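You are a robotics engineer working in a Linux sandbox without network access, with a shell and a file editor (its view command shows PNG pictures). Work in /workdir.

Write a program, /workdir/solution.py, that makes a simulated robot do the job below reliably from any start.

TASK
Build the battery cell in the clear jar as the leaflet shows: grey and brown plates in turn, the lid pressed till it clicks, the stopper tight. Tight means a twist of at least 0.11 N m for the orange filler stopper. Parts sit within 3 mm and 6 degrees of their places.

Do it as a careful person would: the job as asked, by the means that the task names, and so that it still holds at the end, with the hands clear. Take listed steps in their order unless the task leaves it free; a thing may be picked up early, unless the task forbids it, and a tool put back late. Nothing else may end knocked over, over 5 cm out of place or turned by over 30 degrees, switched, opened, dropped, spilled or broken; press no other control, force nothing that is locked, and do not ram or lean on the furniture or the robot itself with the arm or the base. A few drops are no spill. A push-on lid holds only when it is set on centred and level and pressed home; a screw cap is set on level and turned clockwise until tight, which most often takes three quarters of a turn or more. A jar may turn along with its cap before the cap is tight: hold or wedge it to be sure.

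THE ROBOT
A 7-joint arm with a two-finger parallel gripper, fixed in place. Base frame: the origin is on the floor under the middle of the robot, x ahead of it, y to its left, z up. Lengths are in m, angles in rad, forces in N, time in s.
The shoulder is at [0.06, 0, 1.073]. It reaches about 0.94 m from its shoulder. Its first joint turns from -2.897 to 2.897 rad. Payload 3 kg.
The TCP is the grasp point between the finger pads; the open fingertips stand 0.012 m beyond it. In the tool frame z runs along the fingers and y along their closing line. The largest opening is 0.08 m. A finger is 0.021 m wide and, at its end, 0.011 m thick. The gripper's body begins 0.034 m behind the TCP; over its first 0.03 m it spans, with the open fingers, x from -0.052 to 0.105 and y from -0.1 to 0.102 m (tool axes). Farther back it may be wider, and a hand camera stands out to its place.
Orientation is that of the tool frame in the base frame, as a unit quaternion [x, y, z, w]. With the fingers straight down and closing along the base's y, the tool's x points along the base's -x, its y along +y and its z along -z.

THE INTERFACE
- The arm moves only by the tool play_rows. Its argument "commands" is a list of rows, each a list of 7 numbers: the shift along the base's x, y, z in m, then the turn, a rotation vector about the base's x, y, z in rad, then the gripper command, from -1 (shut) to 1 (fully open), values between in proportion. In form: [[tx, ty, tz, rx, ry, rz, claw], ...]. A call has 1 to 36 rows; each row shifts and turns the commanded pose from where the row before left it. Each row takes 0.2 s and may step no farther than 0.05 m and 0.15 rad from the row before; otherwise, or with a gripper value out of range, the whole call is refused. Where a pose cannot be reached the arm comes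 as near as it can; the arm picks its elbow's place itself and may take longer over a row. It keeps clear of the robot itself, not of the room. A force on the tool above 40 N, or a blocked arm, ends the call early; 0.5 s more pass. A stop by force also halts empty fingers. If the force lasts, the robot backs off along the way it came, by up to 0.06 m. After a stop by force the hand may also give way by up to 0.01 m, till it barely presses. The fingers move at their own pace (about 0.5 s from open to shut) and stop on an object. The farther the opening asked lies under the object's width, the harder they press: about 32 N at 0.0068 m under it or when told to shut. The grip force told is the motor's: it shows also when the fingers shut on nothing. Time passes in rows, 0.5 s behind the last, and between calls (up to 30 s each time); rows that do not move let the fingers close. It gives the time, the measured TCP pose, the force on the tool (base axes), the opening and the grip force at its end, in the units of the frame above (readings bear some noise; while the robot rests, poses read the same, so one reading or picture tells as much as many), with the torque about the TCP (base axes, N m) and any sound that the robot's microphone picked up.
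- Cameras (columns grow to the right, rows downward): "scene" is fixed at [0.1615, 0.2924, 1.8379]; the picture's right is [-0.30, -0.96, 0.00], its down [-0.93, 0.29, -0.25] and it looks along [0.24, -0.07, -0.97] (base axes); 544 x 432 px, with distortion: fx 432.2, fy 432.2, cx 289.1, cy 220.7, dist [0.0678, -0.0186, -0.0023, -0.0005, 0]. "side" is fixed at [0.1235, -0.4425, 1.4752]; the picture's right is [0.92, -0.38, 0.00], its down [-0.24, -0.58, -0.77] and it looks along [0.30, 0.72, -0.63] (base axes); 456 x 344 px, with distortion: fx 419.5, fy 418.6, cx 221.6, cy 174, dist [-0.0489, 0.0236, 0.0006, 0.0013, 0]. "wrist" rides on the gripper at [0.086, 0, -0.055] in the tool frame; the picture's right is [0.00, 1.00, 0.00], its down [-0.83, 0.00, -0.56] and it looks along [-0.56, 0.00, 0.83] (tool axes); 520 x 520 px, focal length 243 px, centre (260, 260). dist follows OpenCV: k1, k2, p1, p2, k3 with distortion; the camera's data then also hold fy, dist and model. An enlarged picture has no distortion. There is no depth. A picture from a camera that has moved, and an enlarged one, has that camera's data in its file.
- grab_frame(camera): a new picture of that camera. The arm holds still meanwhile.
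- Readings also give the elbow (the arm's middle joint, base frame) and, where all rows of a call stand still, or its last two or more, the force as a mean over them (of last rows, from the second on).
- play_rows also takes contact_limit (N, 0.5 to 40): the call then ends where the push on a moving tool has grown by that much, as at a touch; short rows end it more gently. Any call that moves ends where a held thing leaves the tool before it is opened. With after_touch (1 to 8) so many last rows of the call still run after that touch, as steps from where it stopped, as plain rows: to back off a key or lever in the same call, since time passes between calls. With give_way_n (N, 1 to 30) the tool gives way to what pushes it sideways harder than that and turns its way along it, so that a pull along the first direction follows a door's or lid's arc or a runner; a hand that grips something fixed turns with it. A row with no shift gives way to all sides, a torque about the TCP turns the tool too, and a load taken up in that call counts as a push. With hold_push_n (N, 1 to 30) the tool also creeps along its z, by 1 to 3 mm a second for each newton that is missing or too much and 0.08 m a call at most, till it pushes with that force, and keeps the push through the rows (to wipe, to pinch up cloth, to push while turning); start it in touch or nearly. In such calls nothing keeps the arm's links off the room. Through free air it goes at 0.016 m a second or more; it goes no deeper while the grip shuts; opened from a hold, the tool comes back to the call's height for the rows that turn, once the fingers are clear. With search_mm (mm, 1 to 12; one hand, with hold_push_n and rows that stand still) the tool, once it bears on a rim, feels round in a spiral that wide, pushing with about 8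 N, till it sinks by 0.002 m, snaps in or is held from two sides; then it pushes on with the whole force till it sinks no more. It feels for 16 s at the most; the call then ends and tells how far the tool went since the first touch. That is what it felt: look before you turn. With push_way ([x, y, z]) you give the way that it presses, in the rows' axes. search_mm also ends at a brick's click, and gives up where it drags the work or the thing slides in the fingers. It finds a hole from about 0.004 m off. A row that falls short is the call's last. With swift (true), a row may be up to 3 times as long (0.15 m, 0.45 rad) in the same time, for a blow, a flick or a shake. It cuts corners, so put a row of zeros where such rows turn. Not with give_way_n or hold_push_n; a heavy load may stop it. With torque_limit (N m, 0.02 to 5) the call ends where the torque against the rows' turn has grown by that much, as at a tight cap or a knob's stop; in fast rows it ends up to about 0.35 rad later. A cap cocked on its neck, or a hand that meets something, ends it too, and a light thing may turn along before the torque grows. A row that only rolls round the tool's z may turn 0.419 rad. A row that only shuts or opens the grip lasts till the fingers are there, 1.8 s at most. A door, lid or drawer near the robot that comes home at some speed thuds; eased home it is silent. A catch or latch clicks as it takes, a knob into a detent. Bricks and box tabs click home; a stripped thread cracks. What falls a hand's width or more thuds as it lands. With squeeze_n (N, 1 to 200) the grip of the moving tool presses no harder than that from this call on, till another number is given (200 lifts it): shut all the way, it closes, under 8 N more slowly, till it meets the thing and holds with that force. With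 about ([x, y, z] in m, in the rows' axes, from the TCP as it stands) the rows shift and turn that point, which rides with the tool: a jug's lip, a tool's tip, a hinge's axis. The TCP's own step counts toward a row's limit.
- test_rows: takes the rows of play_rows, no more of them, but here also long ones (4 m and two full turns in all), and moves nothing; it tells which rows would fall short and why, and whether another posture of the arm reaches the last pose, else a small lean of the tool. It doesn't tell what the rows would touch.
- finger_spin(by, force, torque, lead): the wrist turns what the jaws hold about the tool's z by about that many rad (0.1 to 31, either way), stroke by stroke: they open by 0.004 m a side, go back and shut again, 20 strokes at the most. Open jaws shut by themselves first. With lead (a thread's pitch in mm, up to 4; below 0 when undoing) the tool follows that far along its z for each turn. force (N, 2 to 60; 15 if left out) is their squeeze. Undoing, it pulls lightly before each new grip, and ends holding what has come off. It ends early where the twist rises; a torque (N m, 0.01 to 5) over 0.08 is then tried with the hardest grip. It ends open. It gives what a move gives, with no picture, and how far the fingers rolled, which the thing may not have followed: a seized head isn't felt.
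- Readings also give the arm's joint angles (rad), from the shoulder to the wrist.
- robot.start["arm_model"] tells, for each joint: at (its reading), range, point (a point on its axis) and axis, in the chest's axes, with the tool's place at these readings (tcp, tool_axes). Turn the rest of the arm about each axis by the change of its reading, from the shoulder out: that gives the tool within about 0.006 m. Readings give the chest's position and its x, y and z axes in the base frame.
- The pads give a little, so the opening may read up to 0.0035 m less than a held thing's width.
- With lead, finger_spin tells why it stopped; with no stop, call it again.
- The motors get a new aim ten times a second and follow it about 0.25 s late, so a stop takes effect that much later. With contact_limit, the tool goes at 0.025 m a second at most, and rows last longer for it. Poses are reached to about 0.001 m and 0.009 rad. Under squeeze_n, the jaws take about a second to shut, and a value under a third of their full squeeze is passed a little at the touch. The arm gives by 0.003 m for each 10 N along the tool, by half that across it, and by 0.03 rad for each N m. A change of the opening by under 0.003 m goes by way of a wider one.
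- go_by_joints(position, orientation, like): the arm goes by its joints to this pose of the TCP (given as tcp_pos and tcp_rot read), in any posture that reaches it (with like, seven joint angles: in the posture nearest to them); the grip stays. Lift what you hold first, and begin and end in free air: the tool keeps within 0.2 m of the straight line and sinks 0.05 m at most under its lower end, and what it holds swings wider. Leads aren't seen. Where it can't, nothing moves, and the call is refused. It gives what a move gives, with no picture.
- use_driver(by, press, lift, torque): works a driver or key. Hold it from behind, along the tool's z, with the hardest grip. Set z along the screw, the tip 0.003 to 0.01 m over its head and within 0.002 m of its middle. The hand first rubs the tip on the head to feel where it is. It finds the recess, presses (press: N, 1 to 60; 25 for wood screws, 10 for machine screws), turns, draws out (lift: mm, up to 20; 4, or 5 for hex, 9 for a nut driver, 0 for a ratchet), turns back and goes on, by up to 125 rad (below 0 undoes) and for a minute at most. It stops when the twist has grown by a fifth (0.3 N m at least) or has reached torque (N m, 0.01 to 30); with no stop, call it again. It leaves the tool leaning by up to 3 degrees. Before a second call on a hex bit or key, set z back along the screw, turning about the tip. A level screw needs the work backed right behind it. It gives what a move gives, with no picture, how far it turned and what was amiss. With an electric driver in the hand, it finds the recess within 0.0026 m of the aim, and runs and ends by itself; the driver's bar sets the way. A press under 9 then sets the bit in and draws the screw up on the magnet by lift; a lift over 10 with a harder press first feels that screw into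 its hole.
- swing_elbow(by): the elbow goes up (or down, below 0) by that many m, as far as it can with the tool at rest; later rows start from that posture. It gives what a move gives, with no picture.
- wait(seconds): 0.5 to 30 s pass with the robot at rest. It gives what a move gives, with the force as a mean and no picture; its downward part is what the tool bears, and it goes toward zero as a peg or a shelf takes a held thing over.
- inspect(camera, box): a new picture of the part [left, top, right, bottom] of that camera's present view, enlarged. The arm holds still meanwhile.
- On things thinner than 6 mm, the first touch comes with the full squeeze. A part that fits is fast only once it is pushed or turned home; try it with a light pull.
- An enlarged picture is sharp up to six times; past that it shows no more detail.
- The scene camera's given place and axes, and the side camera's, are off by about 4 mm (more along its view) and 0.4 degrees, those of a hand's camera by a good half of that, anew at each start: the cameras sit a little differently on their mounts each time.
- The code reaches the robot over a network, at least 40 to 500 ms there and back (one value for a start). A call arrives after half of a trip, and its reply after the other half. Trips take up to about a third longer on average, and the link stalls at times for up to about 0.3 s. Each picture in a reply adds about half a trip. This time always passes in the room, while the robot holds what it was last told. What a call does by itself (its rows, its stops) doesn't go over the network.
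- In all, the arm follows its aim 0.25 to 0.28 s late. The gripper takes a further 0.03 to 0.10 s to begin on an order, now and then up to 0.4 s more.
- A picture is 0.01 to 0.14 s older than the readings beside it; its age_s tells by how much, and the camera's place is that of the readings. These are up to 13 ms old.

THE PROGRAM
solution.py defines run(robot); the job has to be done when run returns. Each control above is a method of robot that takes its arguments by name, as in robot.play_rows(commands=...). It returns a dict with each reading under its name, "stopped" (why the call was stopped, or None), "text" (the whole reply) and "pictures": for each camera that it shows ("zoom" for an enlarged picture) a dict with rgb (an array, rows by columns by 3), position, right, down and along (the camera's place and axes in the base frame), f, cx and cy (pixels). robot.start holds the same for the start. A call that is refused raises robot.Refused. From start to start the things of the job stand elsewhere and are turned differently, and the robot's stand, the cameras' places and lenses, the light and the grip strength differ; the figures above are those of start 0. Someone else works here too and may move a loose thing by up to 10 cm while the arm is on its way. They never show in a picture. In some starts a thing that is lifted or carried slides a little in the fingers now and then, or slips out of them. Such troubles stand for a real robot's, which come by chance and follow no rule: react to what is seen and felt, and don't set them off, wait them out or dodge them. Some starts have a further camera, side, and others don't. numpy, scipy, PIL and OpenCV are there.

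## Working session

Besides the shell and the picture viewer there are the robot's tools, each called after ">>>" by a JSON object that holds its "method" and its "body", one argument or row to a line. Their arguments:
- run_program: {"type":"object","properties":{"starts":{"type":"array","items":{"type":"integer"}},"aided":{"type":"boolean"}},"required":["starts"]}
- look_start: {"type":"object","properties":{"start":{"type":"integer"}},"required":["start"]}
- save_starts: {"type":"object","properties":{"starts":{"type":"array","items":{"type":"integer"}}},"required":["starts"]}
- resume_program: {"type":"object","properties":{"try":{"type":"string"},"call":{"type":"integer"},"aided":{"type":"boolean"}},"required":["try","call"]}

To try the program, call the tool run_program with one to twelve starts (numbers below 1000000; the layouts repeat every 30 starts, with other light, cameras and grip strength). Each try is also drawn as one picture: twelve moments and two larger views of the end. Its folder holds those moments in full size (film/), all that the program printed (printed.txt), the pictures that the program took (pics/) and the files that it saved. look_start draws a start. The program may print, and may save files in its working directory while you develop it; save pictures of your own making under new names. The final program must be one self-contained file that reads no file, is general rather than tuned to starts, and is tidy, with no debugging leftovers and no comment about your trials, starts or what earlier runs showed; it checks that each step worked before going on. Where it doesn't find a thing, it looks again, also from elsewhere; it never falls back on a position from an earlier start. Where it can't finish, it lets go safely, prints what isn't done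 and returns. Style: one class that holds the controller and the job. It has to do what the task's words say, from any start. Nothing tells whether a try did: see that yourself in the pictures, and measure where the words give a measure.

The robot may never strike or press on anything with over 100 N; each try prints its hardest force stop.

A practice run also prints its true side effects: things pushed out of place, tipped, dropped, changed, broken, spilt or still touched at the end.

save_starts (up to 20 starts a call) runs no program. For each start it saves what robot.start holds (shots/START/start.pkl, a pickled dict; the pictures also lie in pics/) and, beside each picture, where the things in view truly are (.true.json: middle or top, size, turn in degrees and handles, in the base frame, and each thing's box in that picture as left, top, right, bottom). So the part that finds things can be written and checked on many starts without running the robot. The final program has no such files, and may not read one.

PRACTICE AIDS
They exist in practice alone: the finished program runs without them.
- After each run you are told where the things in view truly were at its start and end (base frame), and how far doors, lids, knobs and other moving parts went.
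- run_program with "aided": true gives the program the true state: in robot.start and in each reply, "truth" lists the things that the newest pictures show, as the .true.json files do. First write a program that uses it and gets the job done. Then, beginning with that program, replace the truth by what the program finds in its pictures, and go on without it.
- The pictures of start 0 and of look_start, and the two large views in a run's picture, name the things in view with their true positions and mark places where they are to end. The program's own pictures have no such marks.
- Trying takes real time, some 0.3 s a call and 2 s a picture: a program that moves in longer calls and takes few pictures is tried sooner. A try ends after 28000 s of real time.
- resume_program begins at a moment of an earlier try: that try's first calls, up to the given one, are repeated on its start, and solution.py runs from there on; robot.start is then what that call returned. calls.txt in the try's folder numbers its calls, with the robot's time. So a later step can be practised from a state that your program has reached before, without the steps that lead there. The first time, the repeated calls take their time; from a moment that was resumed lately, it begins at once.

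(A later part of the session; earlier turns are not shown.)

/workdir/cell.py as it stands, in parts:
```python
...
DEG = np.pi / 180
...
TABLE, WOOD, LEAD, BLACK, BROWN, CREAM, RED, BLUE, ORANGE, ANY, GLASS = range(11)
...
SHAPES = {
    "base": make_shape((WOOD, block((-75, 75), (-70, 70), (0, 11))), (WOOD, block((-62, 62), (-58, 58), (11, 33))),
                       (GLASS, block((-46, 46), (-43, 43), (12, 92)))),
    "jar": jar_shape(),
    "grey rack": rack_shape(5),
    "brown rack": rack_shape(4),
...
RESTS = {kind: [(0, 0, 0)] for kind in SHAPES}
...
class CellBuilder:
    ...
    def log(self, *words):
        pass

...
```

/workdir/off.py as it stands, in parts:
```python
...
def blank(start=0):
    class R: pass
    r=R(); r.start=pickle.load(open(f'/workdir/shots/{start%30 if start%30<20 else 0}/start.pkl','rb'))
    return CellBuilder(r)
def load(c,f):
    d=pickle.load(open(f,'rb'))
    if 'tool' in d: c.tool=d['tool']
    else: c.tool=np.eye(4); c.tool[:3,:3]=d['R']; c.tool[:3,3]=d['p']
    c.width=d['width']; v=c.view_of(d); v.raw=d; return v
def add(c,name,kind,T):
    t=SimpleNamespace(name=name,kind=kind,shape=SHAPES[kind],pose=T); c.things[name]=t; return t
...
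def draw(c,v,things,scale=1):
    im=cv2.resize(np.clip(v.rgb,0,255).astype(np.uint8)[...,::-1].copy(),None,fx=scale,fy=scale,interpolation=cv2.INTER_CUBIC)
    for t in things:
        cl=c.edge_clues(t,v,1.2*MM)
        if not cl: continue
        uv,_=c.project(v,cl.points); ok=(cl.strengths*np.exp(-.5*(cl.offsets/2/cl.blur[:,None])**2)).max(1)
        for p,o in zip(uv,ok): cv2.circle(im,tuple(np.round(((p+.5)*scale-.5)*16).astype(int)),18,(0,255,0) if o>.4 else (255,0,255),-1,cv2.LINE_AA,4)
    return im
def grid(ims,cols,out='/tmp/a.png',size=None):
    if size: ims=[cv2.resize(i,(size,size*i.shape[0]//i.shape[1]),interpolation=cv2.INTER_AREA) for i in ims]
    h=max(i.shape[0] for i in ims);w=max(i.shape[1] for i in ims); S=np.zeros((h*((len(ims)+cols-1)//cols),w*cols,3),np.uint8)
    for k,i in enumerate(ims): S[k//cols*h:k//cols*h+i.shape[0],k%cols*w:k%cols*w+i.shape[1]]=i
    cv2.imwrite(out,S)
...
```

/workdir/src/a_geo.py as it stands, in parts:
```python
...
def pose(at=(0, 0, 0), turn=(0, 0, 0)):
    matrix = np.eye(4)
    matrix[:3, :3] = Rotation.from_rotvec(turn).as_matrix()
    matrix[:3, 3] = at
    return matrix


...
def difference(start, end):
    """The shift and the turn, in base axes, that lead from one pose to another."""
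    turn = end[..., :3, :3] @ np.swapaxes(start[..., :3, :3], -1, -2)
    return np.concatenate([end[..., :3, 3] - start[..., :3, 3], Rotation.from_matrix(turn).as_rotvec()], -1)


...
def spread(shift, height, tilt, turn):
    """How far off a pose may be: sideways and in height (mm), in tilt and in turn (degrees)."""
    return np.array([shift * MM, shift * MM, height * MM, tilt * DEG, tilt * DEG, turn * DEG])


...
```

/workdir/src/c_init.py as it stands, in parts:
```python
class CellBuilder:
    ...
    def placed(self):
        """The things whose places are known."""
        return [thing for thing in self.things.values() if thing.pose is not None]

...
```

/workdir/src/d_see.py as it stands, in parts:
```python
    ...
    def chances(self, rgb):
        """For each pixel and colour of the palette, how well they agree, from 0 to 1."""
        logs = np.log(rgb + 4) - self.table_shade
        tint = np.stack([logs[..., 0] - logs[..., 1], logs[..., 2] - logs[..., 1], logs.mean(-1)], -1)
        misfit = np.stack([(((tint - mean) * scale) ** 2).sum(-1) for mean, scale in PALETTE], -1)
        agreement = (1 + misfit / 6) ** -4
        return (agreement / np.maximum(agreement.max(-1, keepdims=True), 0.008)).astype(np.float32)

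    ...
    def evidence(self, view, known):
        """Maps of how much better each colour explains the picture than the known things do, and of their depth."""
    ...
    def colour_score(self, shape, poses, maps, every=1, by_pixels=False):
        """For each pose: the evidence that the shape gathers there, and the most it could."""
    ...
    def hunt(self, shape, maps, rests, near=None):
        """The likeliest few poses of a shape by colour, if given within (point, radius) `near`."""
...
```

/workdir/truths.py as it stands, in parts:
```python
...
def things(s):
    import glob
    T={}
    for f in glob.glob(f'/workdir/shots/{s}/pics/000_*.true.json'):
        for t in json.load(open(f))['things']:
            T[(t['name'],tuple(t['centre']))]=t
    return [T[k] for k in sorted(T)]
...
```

```bash
cd /workdir; cat src/e_find.py src/f_job.py; cat devrun.py solution.py off.py
```

```text
    # ------------------------------------------------------------------ finding things

    def look(self, thing=None, margin=0.015):
        """A picture from the wrist camera, enlarged round a thing if one is given."""
        if thing is not None:
            self.wrist.given = self.tool @ self.mount
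            pixels, depth = self.project(self.wrist, place(thing.pose, thing.shape.corners))
            size = self.wrist.rgb.shape[0]
            half = min(max(np.ptp(pixels, axis=0).max() / 2 + margin * self.wrist.f / depth.mean(), 44), size / 2)
            centre = np.clip((pixels.min(0) + pixels.max(0)) / 2, half, size - half)
            box = [int(edge) for edge in (*(centre - half), *(centre + half))]
            return self.view_of(self.robot.inspect(camera="wrist", box=box)["pictures"]["zoom"])
        return self.view_of(self.robot.grab_frame(camera="wrist")["pictures"]["wrist"])

    def bearing(self, point):
        return np.arctan2(*(point - self.shoulder)[1::-1])

    def face(self, point, distance, heading, lean=0.0):
        """Takes the camera to look at a point, as nearly as it can from this distance, heading and lean."""
        changes = np.array(list(product(range(-90, 91, 15), range(-45, 16, 15), (0, 0.03, 0.07, 0.12))))
        changes = changes[np.argsort((changes / [40, 20, 0.04]) ** 2 @ np.ones(3))]
        tools = np.array([pose(turn=Z * (heading + turn * DEG)) @ pose(turn=Y * (lean + tip * DEG)) @ DOWN for turn, tip, _ in changes])
        cameras = tools @ self.mount
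        tools[:, :3, 3] = point - cameras[:, :3, 3] - cameras[:, :3, 2] * (distance + changes[:, 2:])
        for some in np.array_split(tools, 8):
            joints, reachable = self.inverse(some)
            for tool in some[reachable & (self.gaps(some, joints) > 0.03)][:3]:
                if self.route(tool, 0.025):
                    return self.travel(tool, 0.01)
        raise RuntimeError("there is no place to look from")

    def learn_table_shade(self, view):
        """Colours are judged against the table's: it is the bluest large surface in sight."""
        logs = np.log(view.rgb[:330].reshape(-1, 3) + 4)
        blueness = logs[:, 2] - logs[:, 1]
        blue = blueness > np.quantile(blueness, 0.9) - 0.025
        self.table_shade = np.median(logs[blue], axis=0)

    def work_bearing(self):
        """The direction in which the wooden fixtures stand, from the scene camera."""
        view = self.view_of(self.robot.start["pictures"]["scene"])
        self.learn_table_shade(view)
        view.hand = []
        seen = self.evidence(view, [])
        wood = cv2.erode(seen.gain[1:-1, 1:-1, WOOD], np.ones((2, 2))).ravel() > 0.5
        if wood.sum() < 20:
            return self.bearing(self.tool[:3, 3])
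        eye, rays = self.rays(view, seen.pixels[wood])
        return self.bearing(np.mean(eye + rays * (self.table - eye[2]) / rays[:, 2:], axis=0))

    def overview(self, turns, radius=0.42):
        """Wide pictures of the table from high up, at these bearings from the middle of the work."""
        views = []
        for bearing in self.work + np.array(turns):
            above = self.shoulder + [radius * np.cos(bearing), radius * np.sin(bearing), 0.07]
            self.travel(pose(above, Z * bearing) @ DOWN, 0.01)
            views.append(self.look())
        return views

    def judge(self, thing, views):
        """How much of the evidence that the thing could gather in its pose it does gather."""
        maps = [self.evidence(view, [other for other in self.placed() if other is not thing]) for view in views]
        gathered, most = self.colour_score(thing.shape, thing.pose[None], maps)
        return gathered[0] / most[0]

    def find(self, thing, views, rests, near=None):
        """Gives the thing the pose that suits the views best. Returns its merit, 0 if none will do."""
        thing.pose = None
        maps = [self.evidence(view, self.placed()) for view in views]
        found = []
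        for thing.pose in self.hunt(thing.shape, maps, rests, near):
            support = self.fit(thing, views, spread(5, 0.5, 0.5, 5) if rests else spread(5, 5, 8, 8), 6 * MM)
            gathered, most = self.colour_score(thing.shape, thing.pose[None], maps, by_pixels=not rests)
            found.append((thing.pose, gathered[0], gathered[0] / most[0], support))
        fullest = max([gathered for _, gathered, _, _ in found] + [1e-9])
        merits = [(share + 2 * support) / 3 * (gathered / fullest) ** 0.5 if share > 0.15 and support > 0.25 else 0
                  for _, gathered, share, support in found] + [0]
        self.log("find", thing.name, [(round(g / fullest, 2), round(a, 2), round(b, 2)) for _, g, a, b in found])
        thing.pose = found[np.argmax(merits)][0] if max(merits) > 0 else None
        thing.lost = thing.pose is None
        return max(merits)

    def must_find(self, thing, views):
        """Finds a fixture, if need be with further pictures from elsewhere."""
        for turns, radius in (((), 0), ((-0.3, 0.3), 0.55), ((-1, 1), 0.42)):
            views += self.overview(turns, radius)
            if self.find(thing, views, RESTS[thing.kind]):
                return
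        raise RuntimeError(f"the {thing.name} is not to be seen")

    def survey(self):
        """Finds everything on the table, and measures the jar and the camera's mount closely."""
        self.work = self.work_bearing()
        views = self.overview((-0.5, 0, 0.5))
        self.learn_table_shade(views[1])
        self.find(self.add("leaflet", "leaflet"), views, RESTS["leaflet"])
        racks = [self.add(kind, kind) for kind in ("brown rack", "grey rack")]
        for rack in racks:
            rack.shape = self.loaded_shape(rack, self.slots(rack))
            self.must_find(rack, views)
        self.must_find(self.add("base", "base"), views)
        self.measure_jar()
        for rack in racks:
            self.stock(rack, views)
        for kind in ("lid", "stopper", "rest", "long strap", "short strap"):
            self.find(self.add(kind, kind), views, RESTS[kind])

    def measure_jar(self):
        base = self.things["base"]
        jar = self.add("jar", "jar", base.pose @ pose(12 * MM * Z))
        target = self.middle(jar) + 0.02 * Z
        sides = [jar.pose @ pose(turn=Z * quarter * np.pi / 2) for quarter in range(4)]
        facing = max((np.arctan2(side[1, 1], side[0, 1]) for side in sides), key=lambda a: np.cos(a - self.bearing(target)))
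        views = []
        for stations in (((-70, 0), (0, -25), (0, 25), (70, 0)), ((130, 0), (180, 0))):
            for turn, lean in stations:
                self.face(target, 0.17, facing + turn * DEG, lean * DEG)
                views.append(self.look(jar))
            gathered, most = self.colour_score(jar.shape, np.array(sides), [self.evidence(view, []) for view in views])
            jar.pose = sides[gathered.argmax()]
            self.log("labels", gathered / most)
            if (gathered / most)[gathered.argmax()] > 0.1:
                break
        base.pose = jar.pose @ pose(-12 * MM * Z)
        start = jar.pose
        self.fit(base, views, spread(5, 3, 0.01, 2), 10 * MM, calibrate=True)
        jar.pose = base.pose @ pose(12 * MM * Z)
        support = self.fit(jar, views, spread(1.5, 2, 0.02, 1), 2.5 * MM, calibrate=True)
        self.log("jar", support, difference(start, jar.pose) / spread(1, 1, 1, 1), difference(np.eye(4), self.mount_error) / spread(1, 1, 1, 1))
        if support < 0.4:
            raise RuntimeError("the jar can't be measured")
        self.jar_home = jar.pose
        base.pose = jar.pose @ pose(-12 * MM * Z)
        for thing in self.placed():
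            if thing is not jar and thing is not base:
                thing.pose = shifted(thing.pose, Z * (base.pose[2, 3] - self.table))
        self.table = base.pose[2, 3]
        self.work = self.bearing(target)

    def slots(self, rack):
        """The poses of plates in a rack, in its frame."""
        count = round(np.ptp(SHAPES[rack.kind].corners[:, 1]) / 0.04)
        return [pose([0, 0.04 * (k - (count - 1) / 2), 0.006]) for k in range(count)]

    def loaded_shape(self, rack, plates):
        """A rack together with plates at these poses in it."""
        solids = SHAPES[rack.kind.replace("rack", "plate")].solids
        return make_shape(*SHAPES[rack.kind].solids,
                          *[(colour, place(at, corners * MM) / MM) for at in plates for colour, corners in solids])

    def stock(self, rack, views):
        """Looks closely at a rack and enters its plates."""
        middle = self.middle(rack)
        heading = min((np.arctan2(*(rack.pose[1::-1, 1] * side)) for side in (1, -1)), key=lambda a: -np.cos(a - self.bearing(middle)))
        self.face(middle, 0.28, heading)
        close = [self.look(rack)]
        flips = np.array([rack.pose, rack.pose @ pose(turn=Z * np.pi)])
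        supports = []
        for k in (0, 1):
            rack.pose = flips[k]
            supports.append(self.fit(rack, close, spread(5, 0.5, 0.05, 2), 8 * MM) + self.judge(rack, close))
            flips[k] = rack.pose
        self.log("stock", rack.name, supports)
        rack.pose, rack.shape = flips[np.argmax(supports)], SHAPES[rack.kind]
        kind = rack.kind.replace("rack", "plate")
        for number, slot in enumerate(self.slots(rack), 1):
            self.add(f"{kind} {number}", kind, rack.pose @ slot).rack = rack

    def confirm(self, thing, doubt, reach):
        """Takes a picture of a thing where it should be and refines its pose. False if it isn't there."""
        before, view = thing.pose, self.look(thing)
        support = self.fit(thing, [view], doubt, reach)
        share = self.judge(thing, [view])
        self.log("confirm", thing.name, round(support, 2), round(share, 2), difference(before, thing.pose) / spread(1, 1, 1, 1))
        if support < 0.3 or share < 0.25:
            thing.pose = before
            return False
        self.refit_jar(view)
        return True

    def refit_jar(self, view):
        """The jar has a little play in its base."""
        jar = self.things["jar"]
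        last, jar.pose = jar.pose, self.jar_home
        clues = self.edge_clues(jar, view, 2 * MM)
        if not clues or len(clues.points) < 60 or self.fit(jar, [view], spread(0.6, 0.05, 0.01, 0.5), 2 * MM) < 0.45:
            jar.pose = last

    def study(self, thing):
        """Looks at a thing closely from three sides to tell how it lies."""
        middle, views = self.middle(thing), []
        for turn in (-55, 0, 55):
            self.face(middle, 0.2, self.bearing(middle) + turn * DEG)
            views.append(self.look(thing, 0.04))
        found = []
        for rests in ([[rest] for rest in RESTS[thing.kind]] + [None]):
            found.append((self.find(thing, views, rests, (middle, 0.06)) + (0.03 if rests else 0), thing.pose))
        thing.pose = max(found, key=lambda entry: entry[0] * (entry[1] is not None))[1]
        thing.lost = thing.pose is None
        return not thing.lost

    def search(self, thing):
        """Finds a thing that is not where it was: first round its last place, then all over the table."""
        raise RuntimeError("search")

    # ------------------------------------------------------------------ planning grasps

    def strain(self, tools, opening, thing):
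        """How awkward it is to come to these tool poses and to leave them; infinite where it can't be done."""
        others = self.obstacles([thing])
        cost = np.full(len(tools), np.inf)
        which = np.flatnonzero(self.hand_gaps(tools, opening, self.table_box()) > 0.3 * MM)
        room = np.full(len(tools), 0.05)
        for back in (0, 0.02, 0.045, HOVER):
            room[which] = np.minimum(room[which], self.hand_gaps(tools[which] @ pose(-Z * back), opening, others))
            which = which[room[which] > 1.5 * MM]
        if len(which):
            stations = np.concatenate([tools[which], tools[which] @ pose(-Z * HOVER), shifted(tools[which], Z * HOVER)])
            joints, reachable = self.inverse(stations)
            reachable &= self.arm_gaps(joints, tuple(np.concatenate(pair) for pair in zip(others, self.table_box()))) > 0.005
            joints = joints.reshape(3, -1, 7)
            reachable = reachable.reshape(3, -1).all(0) & (np.ptp(joints, axis=0).max(1) < 1)
            tilt = np.arccos(np.clip(-tools[which, 2, 2], -1, 1))
            cost[which] = np.where(reachable, (tilt / (25 * DEG)) ** 2 + ((joints[0, :, 6] + 0.4) / 2.5) ** 2
                                   + 3 * np.maximum(1 - room[which] / 0.015, 0) ** 2, np.inf)
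        return cost

    def best_pair(self, thing, grips, costs, places):
        """Of grips (tool poses in the thing's frame) with their costs so far, and places for the thing,
        the cheapest pair: (cost, number of the grip, number of the place)."""
        best = (np.inf, None, None)
        order = np.argsort(costs)[:np.isfinite(costs).sum()]
        width = max(grips[k].width for k in order) if len(order) else 0
        size = max(200 // len(places), 1)
        for some in (order[k:k + size] for k in range(0, len(order), size)):
            if costs[some[0]] + 0.2 > best[0]:
                break
            total = np.full((len(some), len(places)), np.inf)
            for width in {grips[k].width for k in some}:
                rows = [i for i, k in enumerate(some) if grips[k].width == width]
                tools = np.array([at @ grips[some[i]].tool for i in rows for at in places])
                total[rows] = costs[some[rows], None] + self.strain(tools, width + RELEASE, thing).reshape(len(rows), -1)
            row, column = np.unravel_index(total.argmin(), total.shape)
            best = min(best, (total[row, column], some[row], column), key=lambda entry: entry[0])
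        return best

    def grip_costs(self, thing, at):
        grips = GRIPS[thing.kind]
        costs = np.array([g.cost for g in grips])
        for width in {g.width for g in grips}:
            which = [k for k, g in enumerate(grips) if g.width == width]
            costs[which] += self.strain(at @ np.array([grips[k].tool for k in which]), width + APPROACH, thing)
        return costs

    def seats(self, step):
        """The poses in which a step's part is in its place."""
        kind, at, turn, _ = step
        count = SYMMETRY.get(kind, 1)
        jar = self.things["lid"].pose @ pose(-np.array(STEPS[-2][1]) * MM) if kind == "stopper" else self.things["jar"].pose
        return [jar @ pose(np.array(at) * MM, Z * (turn + 360 * k / count) * DEG) for k in range(count)]

    def plan(self, thing, step):
        """The cost of bringing a thing to its seat, and the grip to take it with."""
        cost, number, _ = self.best_pair(thing, GRIPS[thing.kind], self.grip_costs(thing, thing.pose), self.seats(step))
        return cost, None if number is None else GRIPS[thing.kind][number]

    # ------------------------------------------------------------------ handling parts

    def pick(self, thing, chosen):
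        """Takes hold of a thing, looking at it twice on the way, and lifts it clear."""
        self.opening = chosen.width + APPROACH
        for back, doubt, reach in ((HOVER, spread(4, 1, 1.5, 4), 8 * MM), (0.028, spread(1, 0.7, 1, 1), 3 * MM)):
            above = thing.pose @ chosen.tool @ pose(-Z * back)
            self.travel(above) if back == HOVER else self.move(above, 0.015)
            if not self.confirm(thing, doubt, reach):
                thing.lost = True
                raise RuntimeError(f"the {thing.name} is not where it was")
        target = thing.pose @ chosen.tool
        self.move(target @ pose(-Z * 0.026), 0.005, 1.2 * MM)
        self.follow(self.line(self.tool, target, 0.004), contact_limit=5)
        if self.off(target) > 3 * MM:
            thing.lost = True
            raise RuntimeError(f"the fingers met something on their way to the {thing.name}")
        self.set_opening(0)
        self.log("grip", thing.name, self.width, difference(target, self.tool) / spread(1, 1, 1, 1))
        if not chosen.width - 4 * MM < self.width < chosen.width + 2.5 * MM:
            self.set_opening(chosen.width + APPROACH)
            thing.lost = True
            raise RuntimeError(f"the fingers did not close on the {thing.name}")
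        thing.rack = None
        self.held = SimpleNamespace(thing=thing, at=np.linalg.inv(self.tool) @ thing.pose, width=self.width)
        self.held.at[1, 3] -= place(self.held.at, chosen.centre[None])[0, 1]
        heights = np.array([shifted(self.tool, Z * rise) for rise in np.arange(0.035, 0.16, 0.01)])
        clear = gaps_between(boxes_of(thing.shape, heights @ self.held.at), self.obstacles([thing])) > 0.02
        self.move(heights[clear.argmax()], 0.012)

    def measure_held(self):
        """Finds how the held thing sits between the fingers."""
        thing = self.held.thing
        view = self.look(thing, 0.02)
        before = thing.pose
        doubt = np.array([3 * MM, 0.7 * MM, 6 * MM, 1 * DEG, 3 * DEG, 1.5 * DEG])
        support = self.fit(thing, [view], doubt, 12 * MM, self.tool[:3, :3])
        self.log("held", thing.name, round(support, 2), (difference(before, thing.pose).reshape(2, 3) @ self.tool[:3, :3]).ravel() / spread(1, 1, 1, 1))
        if support < 0.3:
            thing.pose = before
        self.held.at = np.linalg.inv(self.tool) @ thing.pose
        self.refit_jar(view)

    def lower(self, seat, depth):
        """Lowers the held thing into a seat, which is a function since the jar may shift. True once it is there."""
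        thing = self.held.thing

        def tool_at(height, aside=np.zeros(3)):
            return shifted(seat() @ pose(aside), Z * height) @ np.linalg.inv(self.held.at)

        self.travel(tool_at(depth + 0.025))
        for aside in np.array([(0, 0, 0), (0, 0, 0), (0, 1, 0), (0, -1, 0), (1, 0, 0), (-1, 0, 0)]) * MM:
            self.measure_held()
            self.move(tool_at(depth + 0.005, aside), 0.008, 0.5 * MM)
            for limit in (6, 12, 16):
                left = (thing.pose - seat())[2, 3]
                heights = [left]
                while heights[-1] > -3 * MM:
                    heights.append(heights[-1] - (5 * MM if 9 * MM < heights[-1] < depth - 8 * MM else 1.5 * MM))
                self.follow([tool_at(height, aside) for height in heights[1:]], contact_limit=limit)
                left = (thing.pose - seat())[2, 3]
                self.log("lower", thing.name, limit, round(left / MM, 1), self.force, self.sounds)
                if left > 1.5 * MM:
                    self.measure_held()
                    left = (thing.pose - seat())[2, 3]
                if left < 1.5 * MM:
                    return True
                if left > depth - 4 * MM:
                    break
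            self.move(shifted(self.tool, Z * (depth + 0.02 - left)), 0.008)
        return False

    def release(self):
        """Lets go of the held thing and backs away from it."""
        thing, width, self.held = self.held.thing, self.held.width, None
        self.set_opening(width + RELEASE)
        self.move(self.tool @ pose(-Z * 0.045), 0.015)
        return thing

    def seated(self, thing, step):
        """Whether the thing's pose is that of its seat."""
        errors = [difference(seat @ pose(thing.shape.middle), thing.pose @ pose(thing.shape.middle)) for seat in self.seats(step)]
        error = min(errors, key=lambda e: abs(e[5]))
        self.log("seated", thing.name, error / spread(1, 1, 1, 1))
        return np.linalg.norm(error[:3]) < 2.8 * MM and np.linalg.norm(error[3:5]) < 4 * DEG and abs(error[5]) < 8 * DEG

    def install(self, step):
        kind, _, _, depth = step
        stock = [thing for thing in self.things.values() if thing.kind == kind and not thing.done]
        thing = min(stock, key=lambda t: np.linalg.norm(self.middle(t) - self.shoulder))
        if kind == "stopper":
            self.study(thing)
        cost, chosen = self.plan(thing, step)
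        if chosen is None:
            raise RuntimeError(f"there is no way to take the {thing.name}")
        self.log("plan", thing.name, round(cost, 2), chosen.width, chosen.tool[:3, 2])
        self.pick(thing, chosen)
        self.measure_held()
        held = SimpleNamespace(tool=np.linalg.inv(self.held.at), width=self.held.width)
        _, _, number = self.best_pair(thing, [held], np.zeros(1), self.seats(step))
        if number is None or not self.lower(lambda: self.seats(step)[number], depth * MM):
            raise RuntimeError(f"the {thing.name} does not go in")
        self.release()
        thing.done = self.confirm(thing, spread(1.5, 1.5, 1.5, 1.5), 4 * MM) and self.seated(thing, step)
        return thing

    def log(self, *words):
        pass

    def run(self):
        self.survey()
        for step in STEPS:
            self.install(step)


def run(robot):
    CellBuilder(robot).run()
"""dev wrapper: logs to file, saves views, compares with truth when aided"""
import sys,pickle,contextlib,traceback,time,importlib.util
import numpy as np
np.set_printoptions(precision=1,suppress=True,linewidth=200,legacy='1.25')
def make(cell):
    class Dev(cell.CellBuilder):
        n=0
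        def log(s,*w): print(f'[{s.n}|{getattr(s,"now",0):.0f}]',*[round(float(x),4) if isinstance(x,(float,np.floating)) else x for x in w],flush=True)
        def note(s,r):
            s.now=r['time']
            if r.get('stopped') and 'as much as was asked' not in r['stopped']: s.log('STOPPED',r['stopped'][:150])
            if r.get('heard'): s.log('HEARD',r['heard'])
            return super().note(r)
        def view_of(s,pic):
            v=super().view_of(pic); s.n+=1
            d=dict(pic); d.update(tool=s.tool,width=s.width,state=dict(mount_error=s.mount_error,table=s.table,table_shade=s.table_shade,things={k:(t.kind,t.pose) for k,t in s.things.items()},held=s.held and s.held.thing.name))
            pickle.dump(d,open(f'v{s.n}.pkl','wb')); return v
    return Dev
def main(robot,job=None,patch=None):
    with open('log.txt','w') as f, contextlib.redirect_stdout(f):
        t=time.time()
        try:
            spec=importlib.util.spec_from_file_location('cell','/workdir/cell.py'); cell=importlib.util.module_from_spec(spec); spec.loader.exec_module(cell)
            D=make(cell)
            if patch: D=patch(D,cell)
            c=D(robot); job(c,cell) if job else c.run()
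        except Exception: traceback.print_exc(file=f)
        print('real',round(time.time()-t),'cpu',round(time.process_time()))
import sys; sys.path.insert(0,'/workdir')
import devrun
def run(robot): devrun.main(robot)
"""offline helpers"""
import sys,pickle,glob,os,re
sys.path.insert(0,'/workdir')
import numpy as np, cv2
os.system('cd /workdir; cat src/[a-z]_*.py > cell.py')
from cell import *
np.set_printoptions(precision=2,suppress=True,linewidth=170)
def blank(start=0):
    class R: pass
    r=R(); r.start=pickle.load(open(f'/workdir/shots/{start%30 if start%30<20 else 0}/start.pkl','rb'))
    return CellBuilder(r)
def load(c,f):
    d=pickle.load(open(f,'rb'))
    if 'tool' in d: c.tool=d['tool']
    else: c.tool=np.eye(4); c.tool[:3,:3]=d['R']; c.tool[:3,3]=d['p']
    c.width=d['width']; v=c.view_of(d); v.raw=d; return v
def add(c,name,kind,T):
    t=SimpleNamespace(name=name,kind=kind,shape=SHAPES[kind],pose=T); c.things[name]=t; return t
KIND={'grey negative plate':'grey plate','brown positive plate':'brown plate','long post strap':'long strap','short post strap':'short strap','black cell lid':'lid','orange filler stopper':'stopper','grey plate board':'grey rack','brown plate board':'brown rack','vent rest':'rest','clear cell jar':'jar','leaflet':'leaflet'}
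def truth_pose(t):
    k=KIND[t['name']]; R=pose(turn=Z*t['yaw']*DEG+(Z*np.pi if k=='grey plate' else 0))
    if t.get('tilt',0)>80 and k=='stopper': R=R@pose(turn=Y*np.pi/2)
    if k=='leaflet': return shifted(R,[*t['centre'][:2],.74])
    return shifted(R@pose(-SHAPES[k].middle),t['centre'])
def from_truth(c,T):
    c.things={}
    for i,t in enumerate(T):
        k=KIND[t['name']]
        if k not in SHAPES: continue
        th=add(c,k+(str(i) if 'plate' in k else ''),k,truth_pose(t))
        if k=='jar': add(c,'base','base',shifted(th.pose,-12*MM*Z))
def draw(c,v,things,scale=1):
    im=cv2.resize(np.clip(v.rgb,0,255).astype(np.uint8)[...,::-1].copy(),None,fx=scale,fy=scale,interpolation=cv2.INTER_CUBIC)
    for t in things:
        cl=c.edge_clues(t,v,1.2*MM)
        if not cl: continue
        uv,_=c.project(v,cl.points); ok=(cl.strengths*np.exp(-.5*(cl.offsets/2/cl.blur[:,None])**2)).max(1)
        for p,o in zip(uv,ok): cv2.circle(im,tuple(np.round(((p+.5)*scale-.5)*16).astype(int)),18,(0,255,0) if o>.4 else (255,0,255),-1,cv2.LINE_AA,4)
    return im
def grid(ims,cols,out='/tmp/a.png',size=None):
    if size: ims=[cv2.resize(i,(size,size*i.shape[0]//i.shape[1]),interpolation=cv2.INTER_AREA) for i in ims]
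    h=max(i.shape[0] for i in ims);w=max(i.shape[1] for i in ims); S=np.zeros((h*((len(ims)+cols-1)//cols),w*cols,3),np.uint8)
    for k,i in enumerate(ims): S[k//cols*h:k//cols*h+i.shape[0],k%cols*w:k%cols*w+i.shape[1]]=i
    cv2.imwrite(out,S)
def err(T,U,mid=np.zeros(3)):
    d=difference(T@pose(mid),U@pose(mid)); return np.r_[d[:3]/MM,d[3:]/DEG]
```

```bash
cd /workdir; cat src/[a-z]_*.py > cell.py; ls runs | tail -12
```

```text
009_start32
009_start4
009_start5
009_start6
010_start1
010_start11
010_start2
010_start3
010_start32
010_start4
010_start5
010_start6
```

>>> {"method": "run_program", "body": {
  "starts": [4]
}}

```text
start 4: the program ran to its end; ended at 136 s after 40 calls; force stops 0; side effects: none; picture: runs/011_start4/film.png
truly, at the start (base frame, m): grey negative plate middle [0.44, 0.471, 0.794], turned -91.0 degrees; grey negative plate middle [0.48, 0.47, 0.794], turned -91.0 degrees; grey negative plate middle [0.52, 0.469, 0.794], turned -91.0 degrees; grey negative plate middle [0.559, 0.468, 0.794], turned -91.0 degrees; grey negative plate middle [0.599, 0.467, 0.794], turned -91.0 degrees; long post strap middle [0.71, 0.469, 0.758], turned 74.0 degrees; brown positive plate middle [0.521, -0.019, 0.794], turned -88.0 degrees; brown positive plate middle [0.561, -0.018, 0.794], turned -88.0 degrees; brown positive plate middle [0.601, -0.016, 0.794], turned -88.0 degrees; brown positive plate middle [0.641, -0.015, 0.794], turned -88.0 degrees; short post strap middle [0.367, 0.091, 0.758], turned 15.0 degrees; black cell lid middle [0.702, 0.282, 0.767], turned -127.0 degrees; orange filler stopper middle [0.461, 0.155, 0.754], turned 65.0 degrees; clear cell jar middle [0.51, 0.25, 0.792], turned -90.0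 degrees; grey plate board middle [0.52, 0.469, 0.753], turned -91.0 degrees
truly, at the end (base frame, m): grey negative plate middle [0.542, 0.25, 0.808], turned -90.0 degrees; grey negative plate middle [0.48, 0.47, 0.794], turned -91.0 degrees; grey negative plate middle [0.52, 0.469, 0.794], turned -91.0 degrees; grey negative plate middle [0.559, 0.468, 0.794], turned -91.0 degrees; grey negative plate middle [0.599, 0.467, 0.794], turned -91.0 degrees; long post strap middle [0.71, 0.469, 0.758], turned 74.0 degrees; brown positive plate middle [0.521, -0.019, 0.794], turned -88.0 degrees; brown positive plate middle [0.561, -0.018, 0.794], turned -88.0 degrees; brown positive plate middle [0.601, -0.016, 0.794], turned -88.0 degrees; brown positive plate middle [0.641, -0.015, 0.794], turned -88.0 degrees; short post strap middle [0.367, 0.091, 0.758], turned 15.0 degrees; black cell lid middle [0.702, 0.282, 0.767], turned -127.0 degrees; orange filler stopper middle [0.461, 0.155, 0.754], turned 65.0 degrees; brown plate board middle [0.581, -0.017, 0.753], turned -88.0 degrees; vent rest middle [0.655, 0.17, 0.748], turned -90.0 degrees; clear cell jar middle [0.51, 0.25, 0.792], turned -90.0 degrees
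```

```bash
cd /workdir; cat runs/011_start4/log.txt; ls runs/011_start4
```

```text
[5|15] find leaflet [(1.0, 0.83, 0.73)]
[5|15] find brown rack [(1.0, 0.57, 0.73)]
[5|15] find grey rack [(0.98, 0.58, 0.6), (1.0, 0.56, 0.65)]
[5|15] find base [(1.0, 0.81, 0.66)]
[9|56] labels [ 0.2 -0.5 -0.4 -0.5]
[9|56] jar 0.7508 [-2.   1.4 -0.2 -0.  -0.  -0.5] [-0.8 -0.1 -0.9  0.5  0.3  0.8]
[10|62] stock brown rack [1.4483095561318762, 1.140439102408378]
[11|69] stock grey rack [1.5635939644740509, 1.353049194626476]
[11|69] find lid [(1.0, 0.44, 0.55)]
[11|69] find stopper [(1.0, 0.63, 0.76), (0.91, 0.61, 0.52), (0.96, 0.6, 0.75), (0.99, 0.63, 0.76)]
[11|69] find rest [(0.99, 0.71, 0.76), (1.0, 0.72, 0.76)]
[11|69] find long strap [(1.0, 0.16, 0.31)]
[11|69] find short strap [(-401103.05, -0.18, 0.17), (-442139.62, -0.19, 0.17), (-397478.79, -0.17, 0.17), (-349928.63, -0.15, 0.16)]
[11|69] plan grey plate 5 2.33 0.014 [ 0.  0. -1.]
[12|100] confirm grey plate 5 0.91 0.6 [ 1.1 -0.8 -1.2 -0.3 -0.2  0. ]
[13|102] confirm grey plate 5 0.82 0.54 [ 0.1 -0.1  0.1  0.   0.1  0. ]
[13|108] grip grey plate 5 0.0135 [-1.7 -0.9 -0.  -0.3  0.3 -0.2]
[14|110] held grey plate 5 0.82 [-0.4 -0.5 -0.3 -0.  -0.1  0.1]
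[15|116] held grey plate 5 0.83 [ 0.2  0.7 -0.7 -0.2 -0.1 -0.1]
[15|127] lower grey plate 5 6 0.3 [-0.1 -0.4  1.4] 
[16|130] confirm grey plate 5 0.6 0.52 [-0.9 -0.4 -0.7 -0.3  0.4 -0.2]
[16|130] seated grey plate 5 [ 0.3 -0.8 -0.4 -0.6  0.4 -0.5]
[16|130] plan brown plate 1 2.04 0.014 [ 0.  0. -1.]
[17|135] confirm brown plate 1 0.92 0.11 [0.2 0.  0.5 0.5 0.7 0.2]
Traceback (most recent call last):
  File "/workdir/devrun.py", line 26, in main
    c=D(robot); job(c,cell) if job else c.run()
                                        ~~~~~^^
  File "/workdir/cell.py", line 1085, in run
    self.install(step)
    ~~~~~~~~~~~~^^^^^^
  File "/workdir/cell.py", line 1069, in install
    self.pick(thing, chosen)
    ~~~~~~~~~^^^^^^^^^^^^^^^
  File "/workdir/cell.py", line 983, in pick
    raise RuntimeError(f"the {thing.name} is not where it was")
RuntimeError: the brown plate 1 is not where it was
real 132 cpu 61
calls.txt
film
film.png
log.txt
pics
printed.txt
solution.py
v1.pkl
v10.pkl
v11.pkl
v12.pkl
v13.pkl
v14.pkl
v15.pkl
v16.pkl
v17.pkl
v2.pkl
v3.pkl
v4.pkl
v5.pkl
v6.pkl
v7.pkl
v8.pkl
v9.pkl
```

```bash
cd /workdir; cat > /tmp/t.py <<'E'
from off import *
c=blank(4)
ims=[]
for n in (3,4,5,17):
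    d=pickle.load(open(f'runs/011_start4/v{n}.pkl','rb')); ims.append(d['rgb'][...,::-1])
grid(ims,2,size=700)
E
python3 - < /tmp/t.py; cat runs/011_start4/calls.txt | cut -c1-150
```

```text
1 6.8 s play_rows
2 7.1 s grab_frame
3 8.8 s swing_elbow
4 11.6 s play_rows
5 11.9 s grab_frame
6 14.9 s play_rows
7 15.2 s grab_frame
8 41.8 s play_rows
9 42.1 s inspect
10 46.6 s play_rows
11 47.0 s inspect
12 51.3 s play_rows
13 51.7 s inspect
14 56.1 s play_rows
15 56.5 s inspect
16 62.5 s play_rows
17 62.8 s inspect
18 68.9 s play_rows
19 69.3 s inspect
20 99.8 s play_rows
21 100.1 s inspect
22 102.3 s play_rows
23 102.7 s inspect
24 104.3 s play_rows
25 106.7 s play_rows
26 108.0 s play_rows
27 109.9 s play_rows
28 110.2 s inspect
29 114.5 s play_rows
30 115.8 s play_rows
31 116.2 s inspect
32 118.2 s play_rows
33 119.5 s play_rows
34 120.7 s play_rows
35 126.9 s play_rows
36 128.1 s play_rows
37 130.0 s play_rows
38 130.3 s inspect
39 135.0 s play_rows
40 135.3 s inspect
```

View /tmp/a.png

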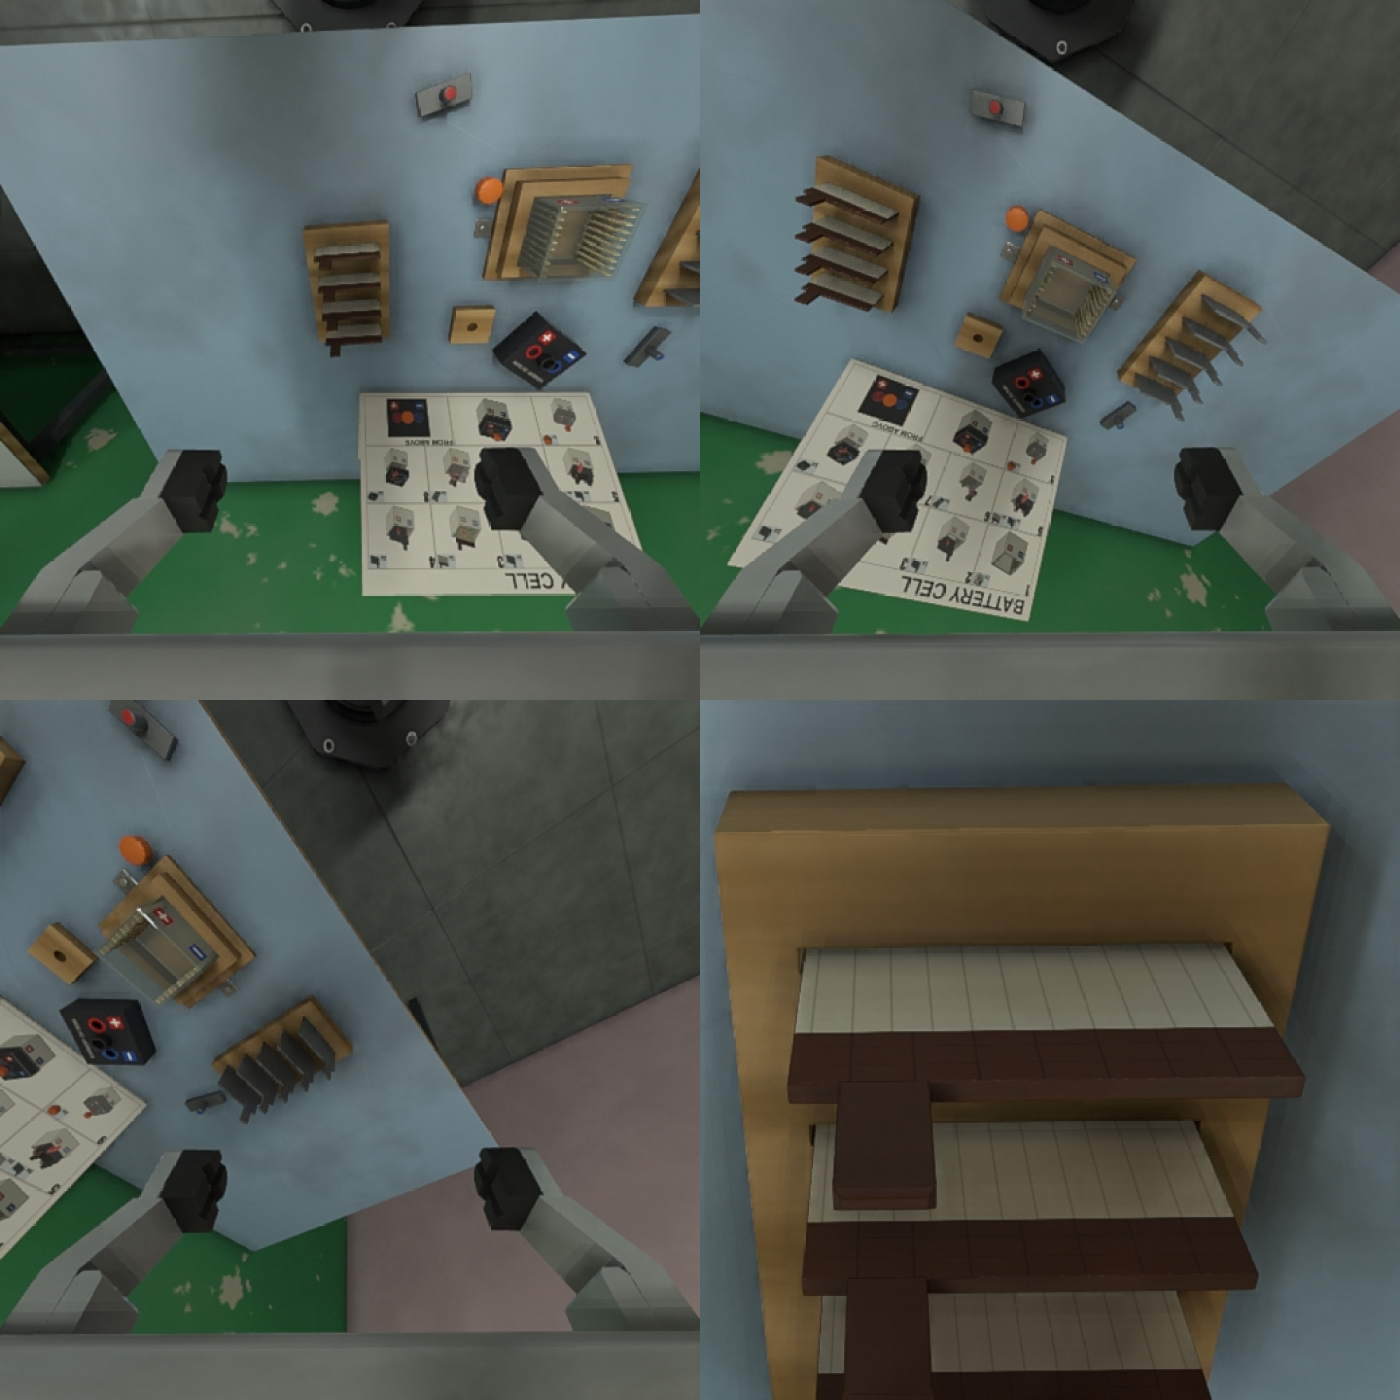

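```bash
cd /workdir; cat >> off.py <<'E'
def restore(c,f):
    v=load(c,f); s=v.raw['state']; c.mount_error=s['mount_error']; c.table=s['table']; c.table_shade=s['table_shade']; c.things={}
    for k,(kind,T) in s['things'].items(): c.add(k,kind,T)
    return v
COL=np.uint8([(200,160,120),(60,150,220),(130,130,130),(10,10,10),(30,40,100),(210,240,240),(0,0,255),(255,0,0),(0,140,255)])
def labels(c,v):
    ch=c.chances(v.rgb); im=COL[ch.argmax(-1)].copy(); im[ch.max(-1)<.5]=(255,0,255); return im
def tint(c,rgb):
    l=np.log(rgb+4)-c.table_shade; return np.stack([l[...,0]-l[...,1],l[...,2]-l[...,1],l.mean(-1)],-1)
E
cat > /tmp/t.py <<'E'
from off import *
c=blank(4)
restore(c,'runs/011_start4/v11.pkl'); print(np.exp(c.table_shade))
ims=[]
for n in (3,4,5,17):
    v=load(c,f'runs/011_start4/v{n}.pkl'); ims.append(labels(c,v))
    if n==3: 
        for p in [(320,78),(342,64),(486,250),(200,80),(200,40),(100,200),(400,60),(230,150)]: print(p,tint(c,v.rgb[p[1],p[0]]))
    if n==4:
        for p in [(208,76),(232,86),(305,312)]: print(p,tint(c,v.rgb[p[1],p[0]]))
grid(ims,2,size=600)
E
python3 - < /tmp/t.py
```

```text
[106.9  125.51 132.27]
(320, 78) [ 0.14 -0.1  -0.04]
(342, 64) [ 0.13 -0.1  -0.02]
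(486, 250) [ 0.12 -0.1  -0.5 ]
(200, 80) [ 0.02 -0.05 -0.27]
(200, 40) [ 0.05 -0.04 -0.32]
(100, 200) [ 0.01 -0.02  0.05]
(400, 60) [ 0.02 -0.01  0.17]
(230, 150) [ 0.02 -0.02 -0.21]
(208, 76) [ 0.14 -0.1  -0.36]
(232, 86) [ 0.13 -0.1  -0.2 ]
(305, 312) [ 0.11 -0.13 -0.67]
```

View /tmp/a.png

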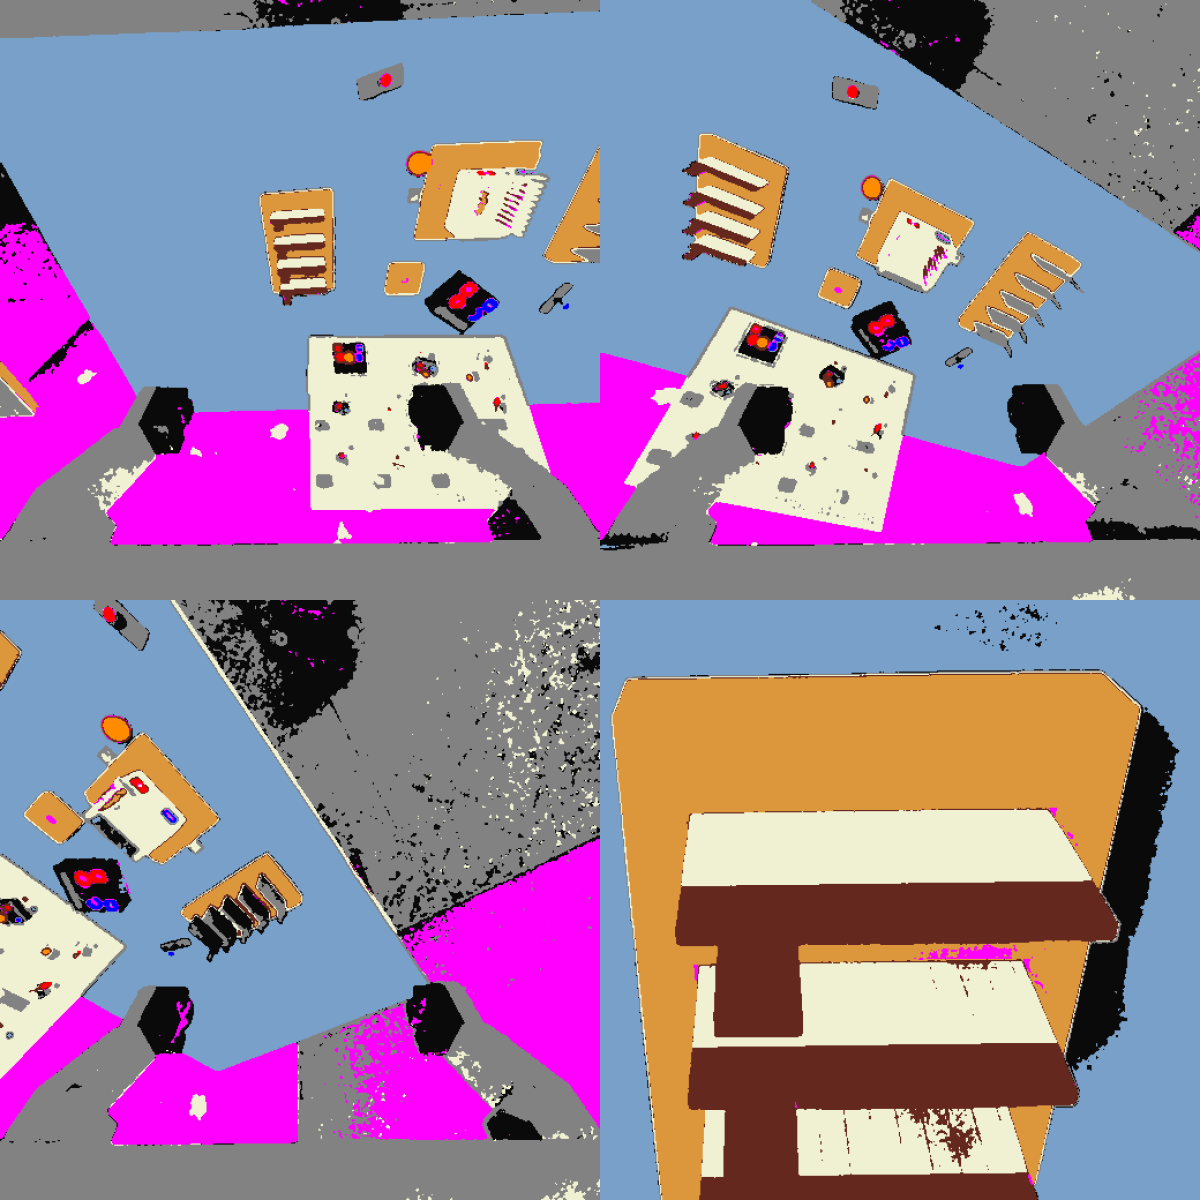

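```bash
cd /workdir; cat > /tmp/t.py <<'E'
from off import *
import time
c=blank(4)
restore(c,'runs/011_start4/v12.pkl')
for k in ('long strap','short strap'): c.things[k].pose=None
views=[load(c,f'runs/011_start4/v{n}.pkl') for n in (3,4,5)]
maps=[c.evidence(v,c.placed()) for v in views]
ims=[cv2.cvtColor(np.uint8(np.clip(128+127*m.gain[...,LEAD],0,255)),cv2.COLOR_GRAY2BGR) for m in maps]
for k,T in (('short strap',pose([.367,.091,.74],Z*15*DEG)),('long strap',pose([.71,.469,.74],Z*74*DEG))):
    print(c.colour_score(SHAPES[k],T[None],maps))
    t=time.time(); H=c.hunt(SHAPES[k],maps,RESTS[k]); print(time.time()-t,[(h[:3,3],c.colour_score(SHAPES[k],h[None],maps)) for h in H])
    th=c.things[k]; th.pose=T; ims.append(draw(c,views[0],c.placed())); th.pose=None
print(c.table, difference(np.eye(4),c.mount_error)/spread(1,1,1,1))
grid(ims,3,size=600)
E
python3 - < /tmp/t.py
```

```text
(array([0.]), array([0.]))
2.1580910682678223 [(array([0.36, 0.09, 0.74]), (array([0.]), array([0.]))), (array([0.36, 0.09, 0.74]), (array([0.]), array([0.])))]
(array([-0.]), array([0.]))
2.216718912124634 [(array([0.36, 0.08, 0.74]), (array([0.]), array([0.]))), (array([0.36, 0.08, 0.74]), (array([0.]), array([0.]))), (array([0.8 , 0.19, 0.74]), (array([0.]), array([0.])))]
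0.7395308171242627 [-0.8  -0.15 -0.87  0.48  0.33  0.84]
```

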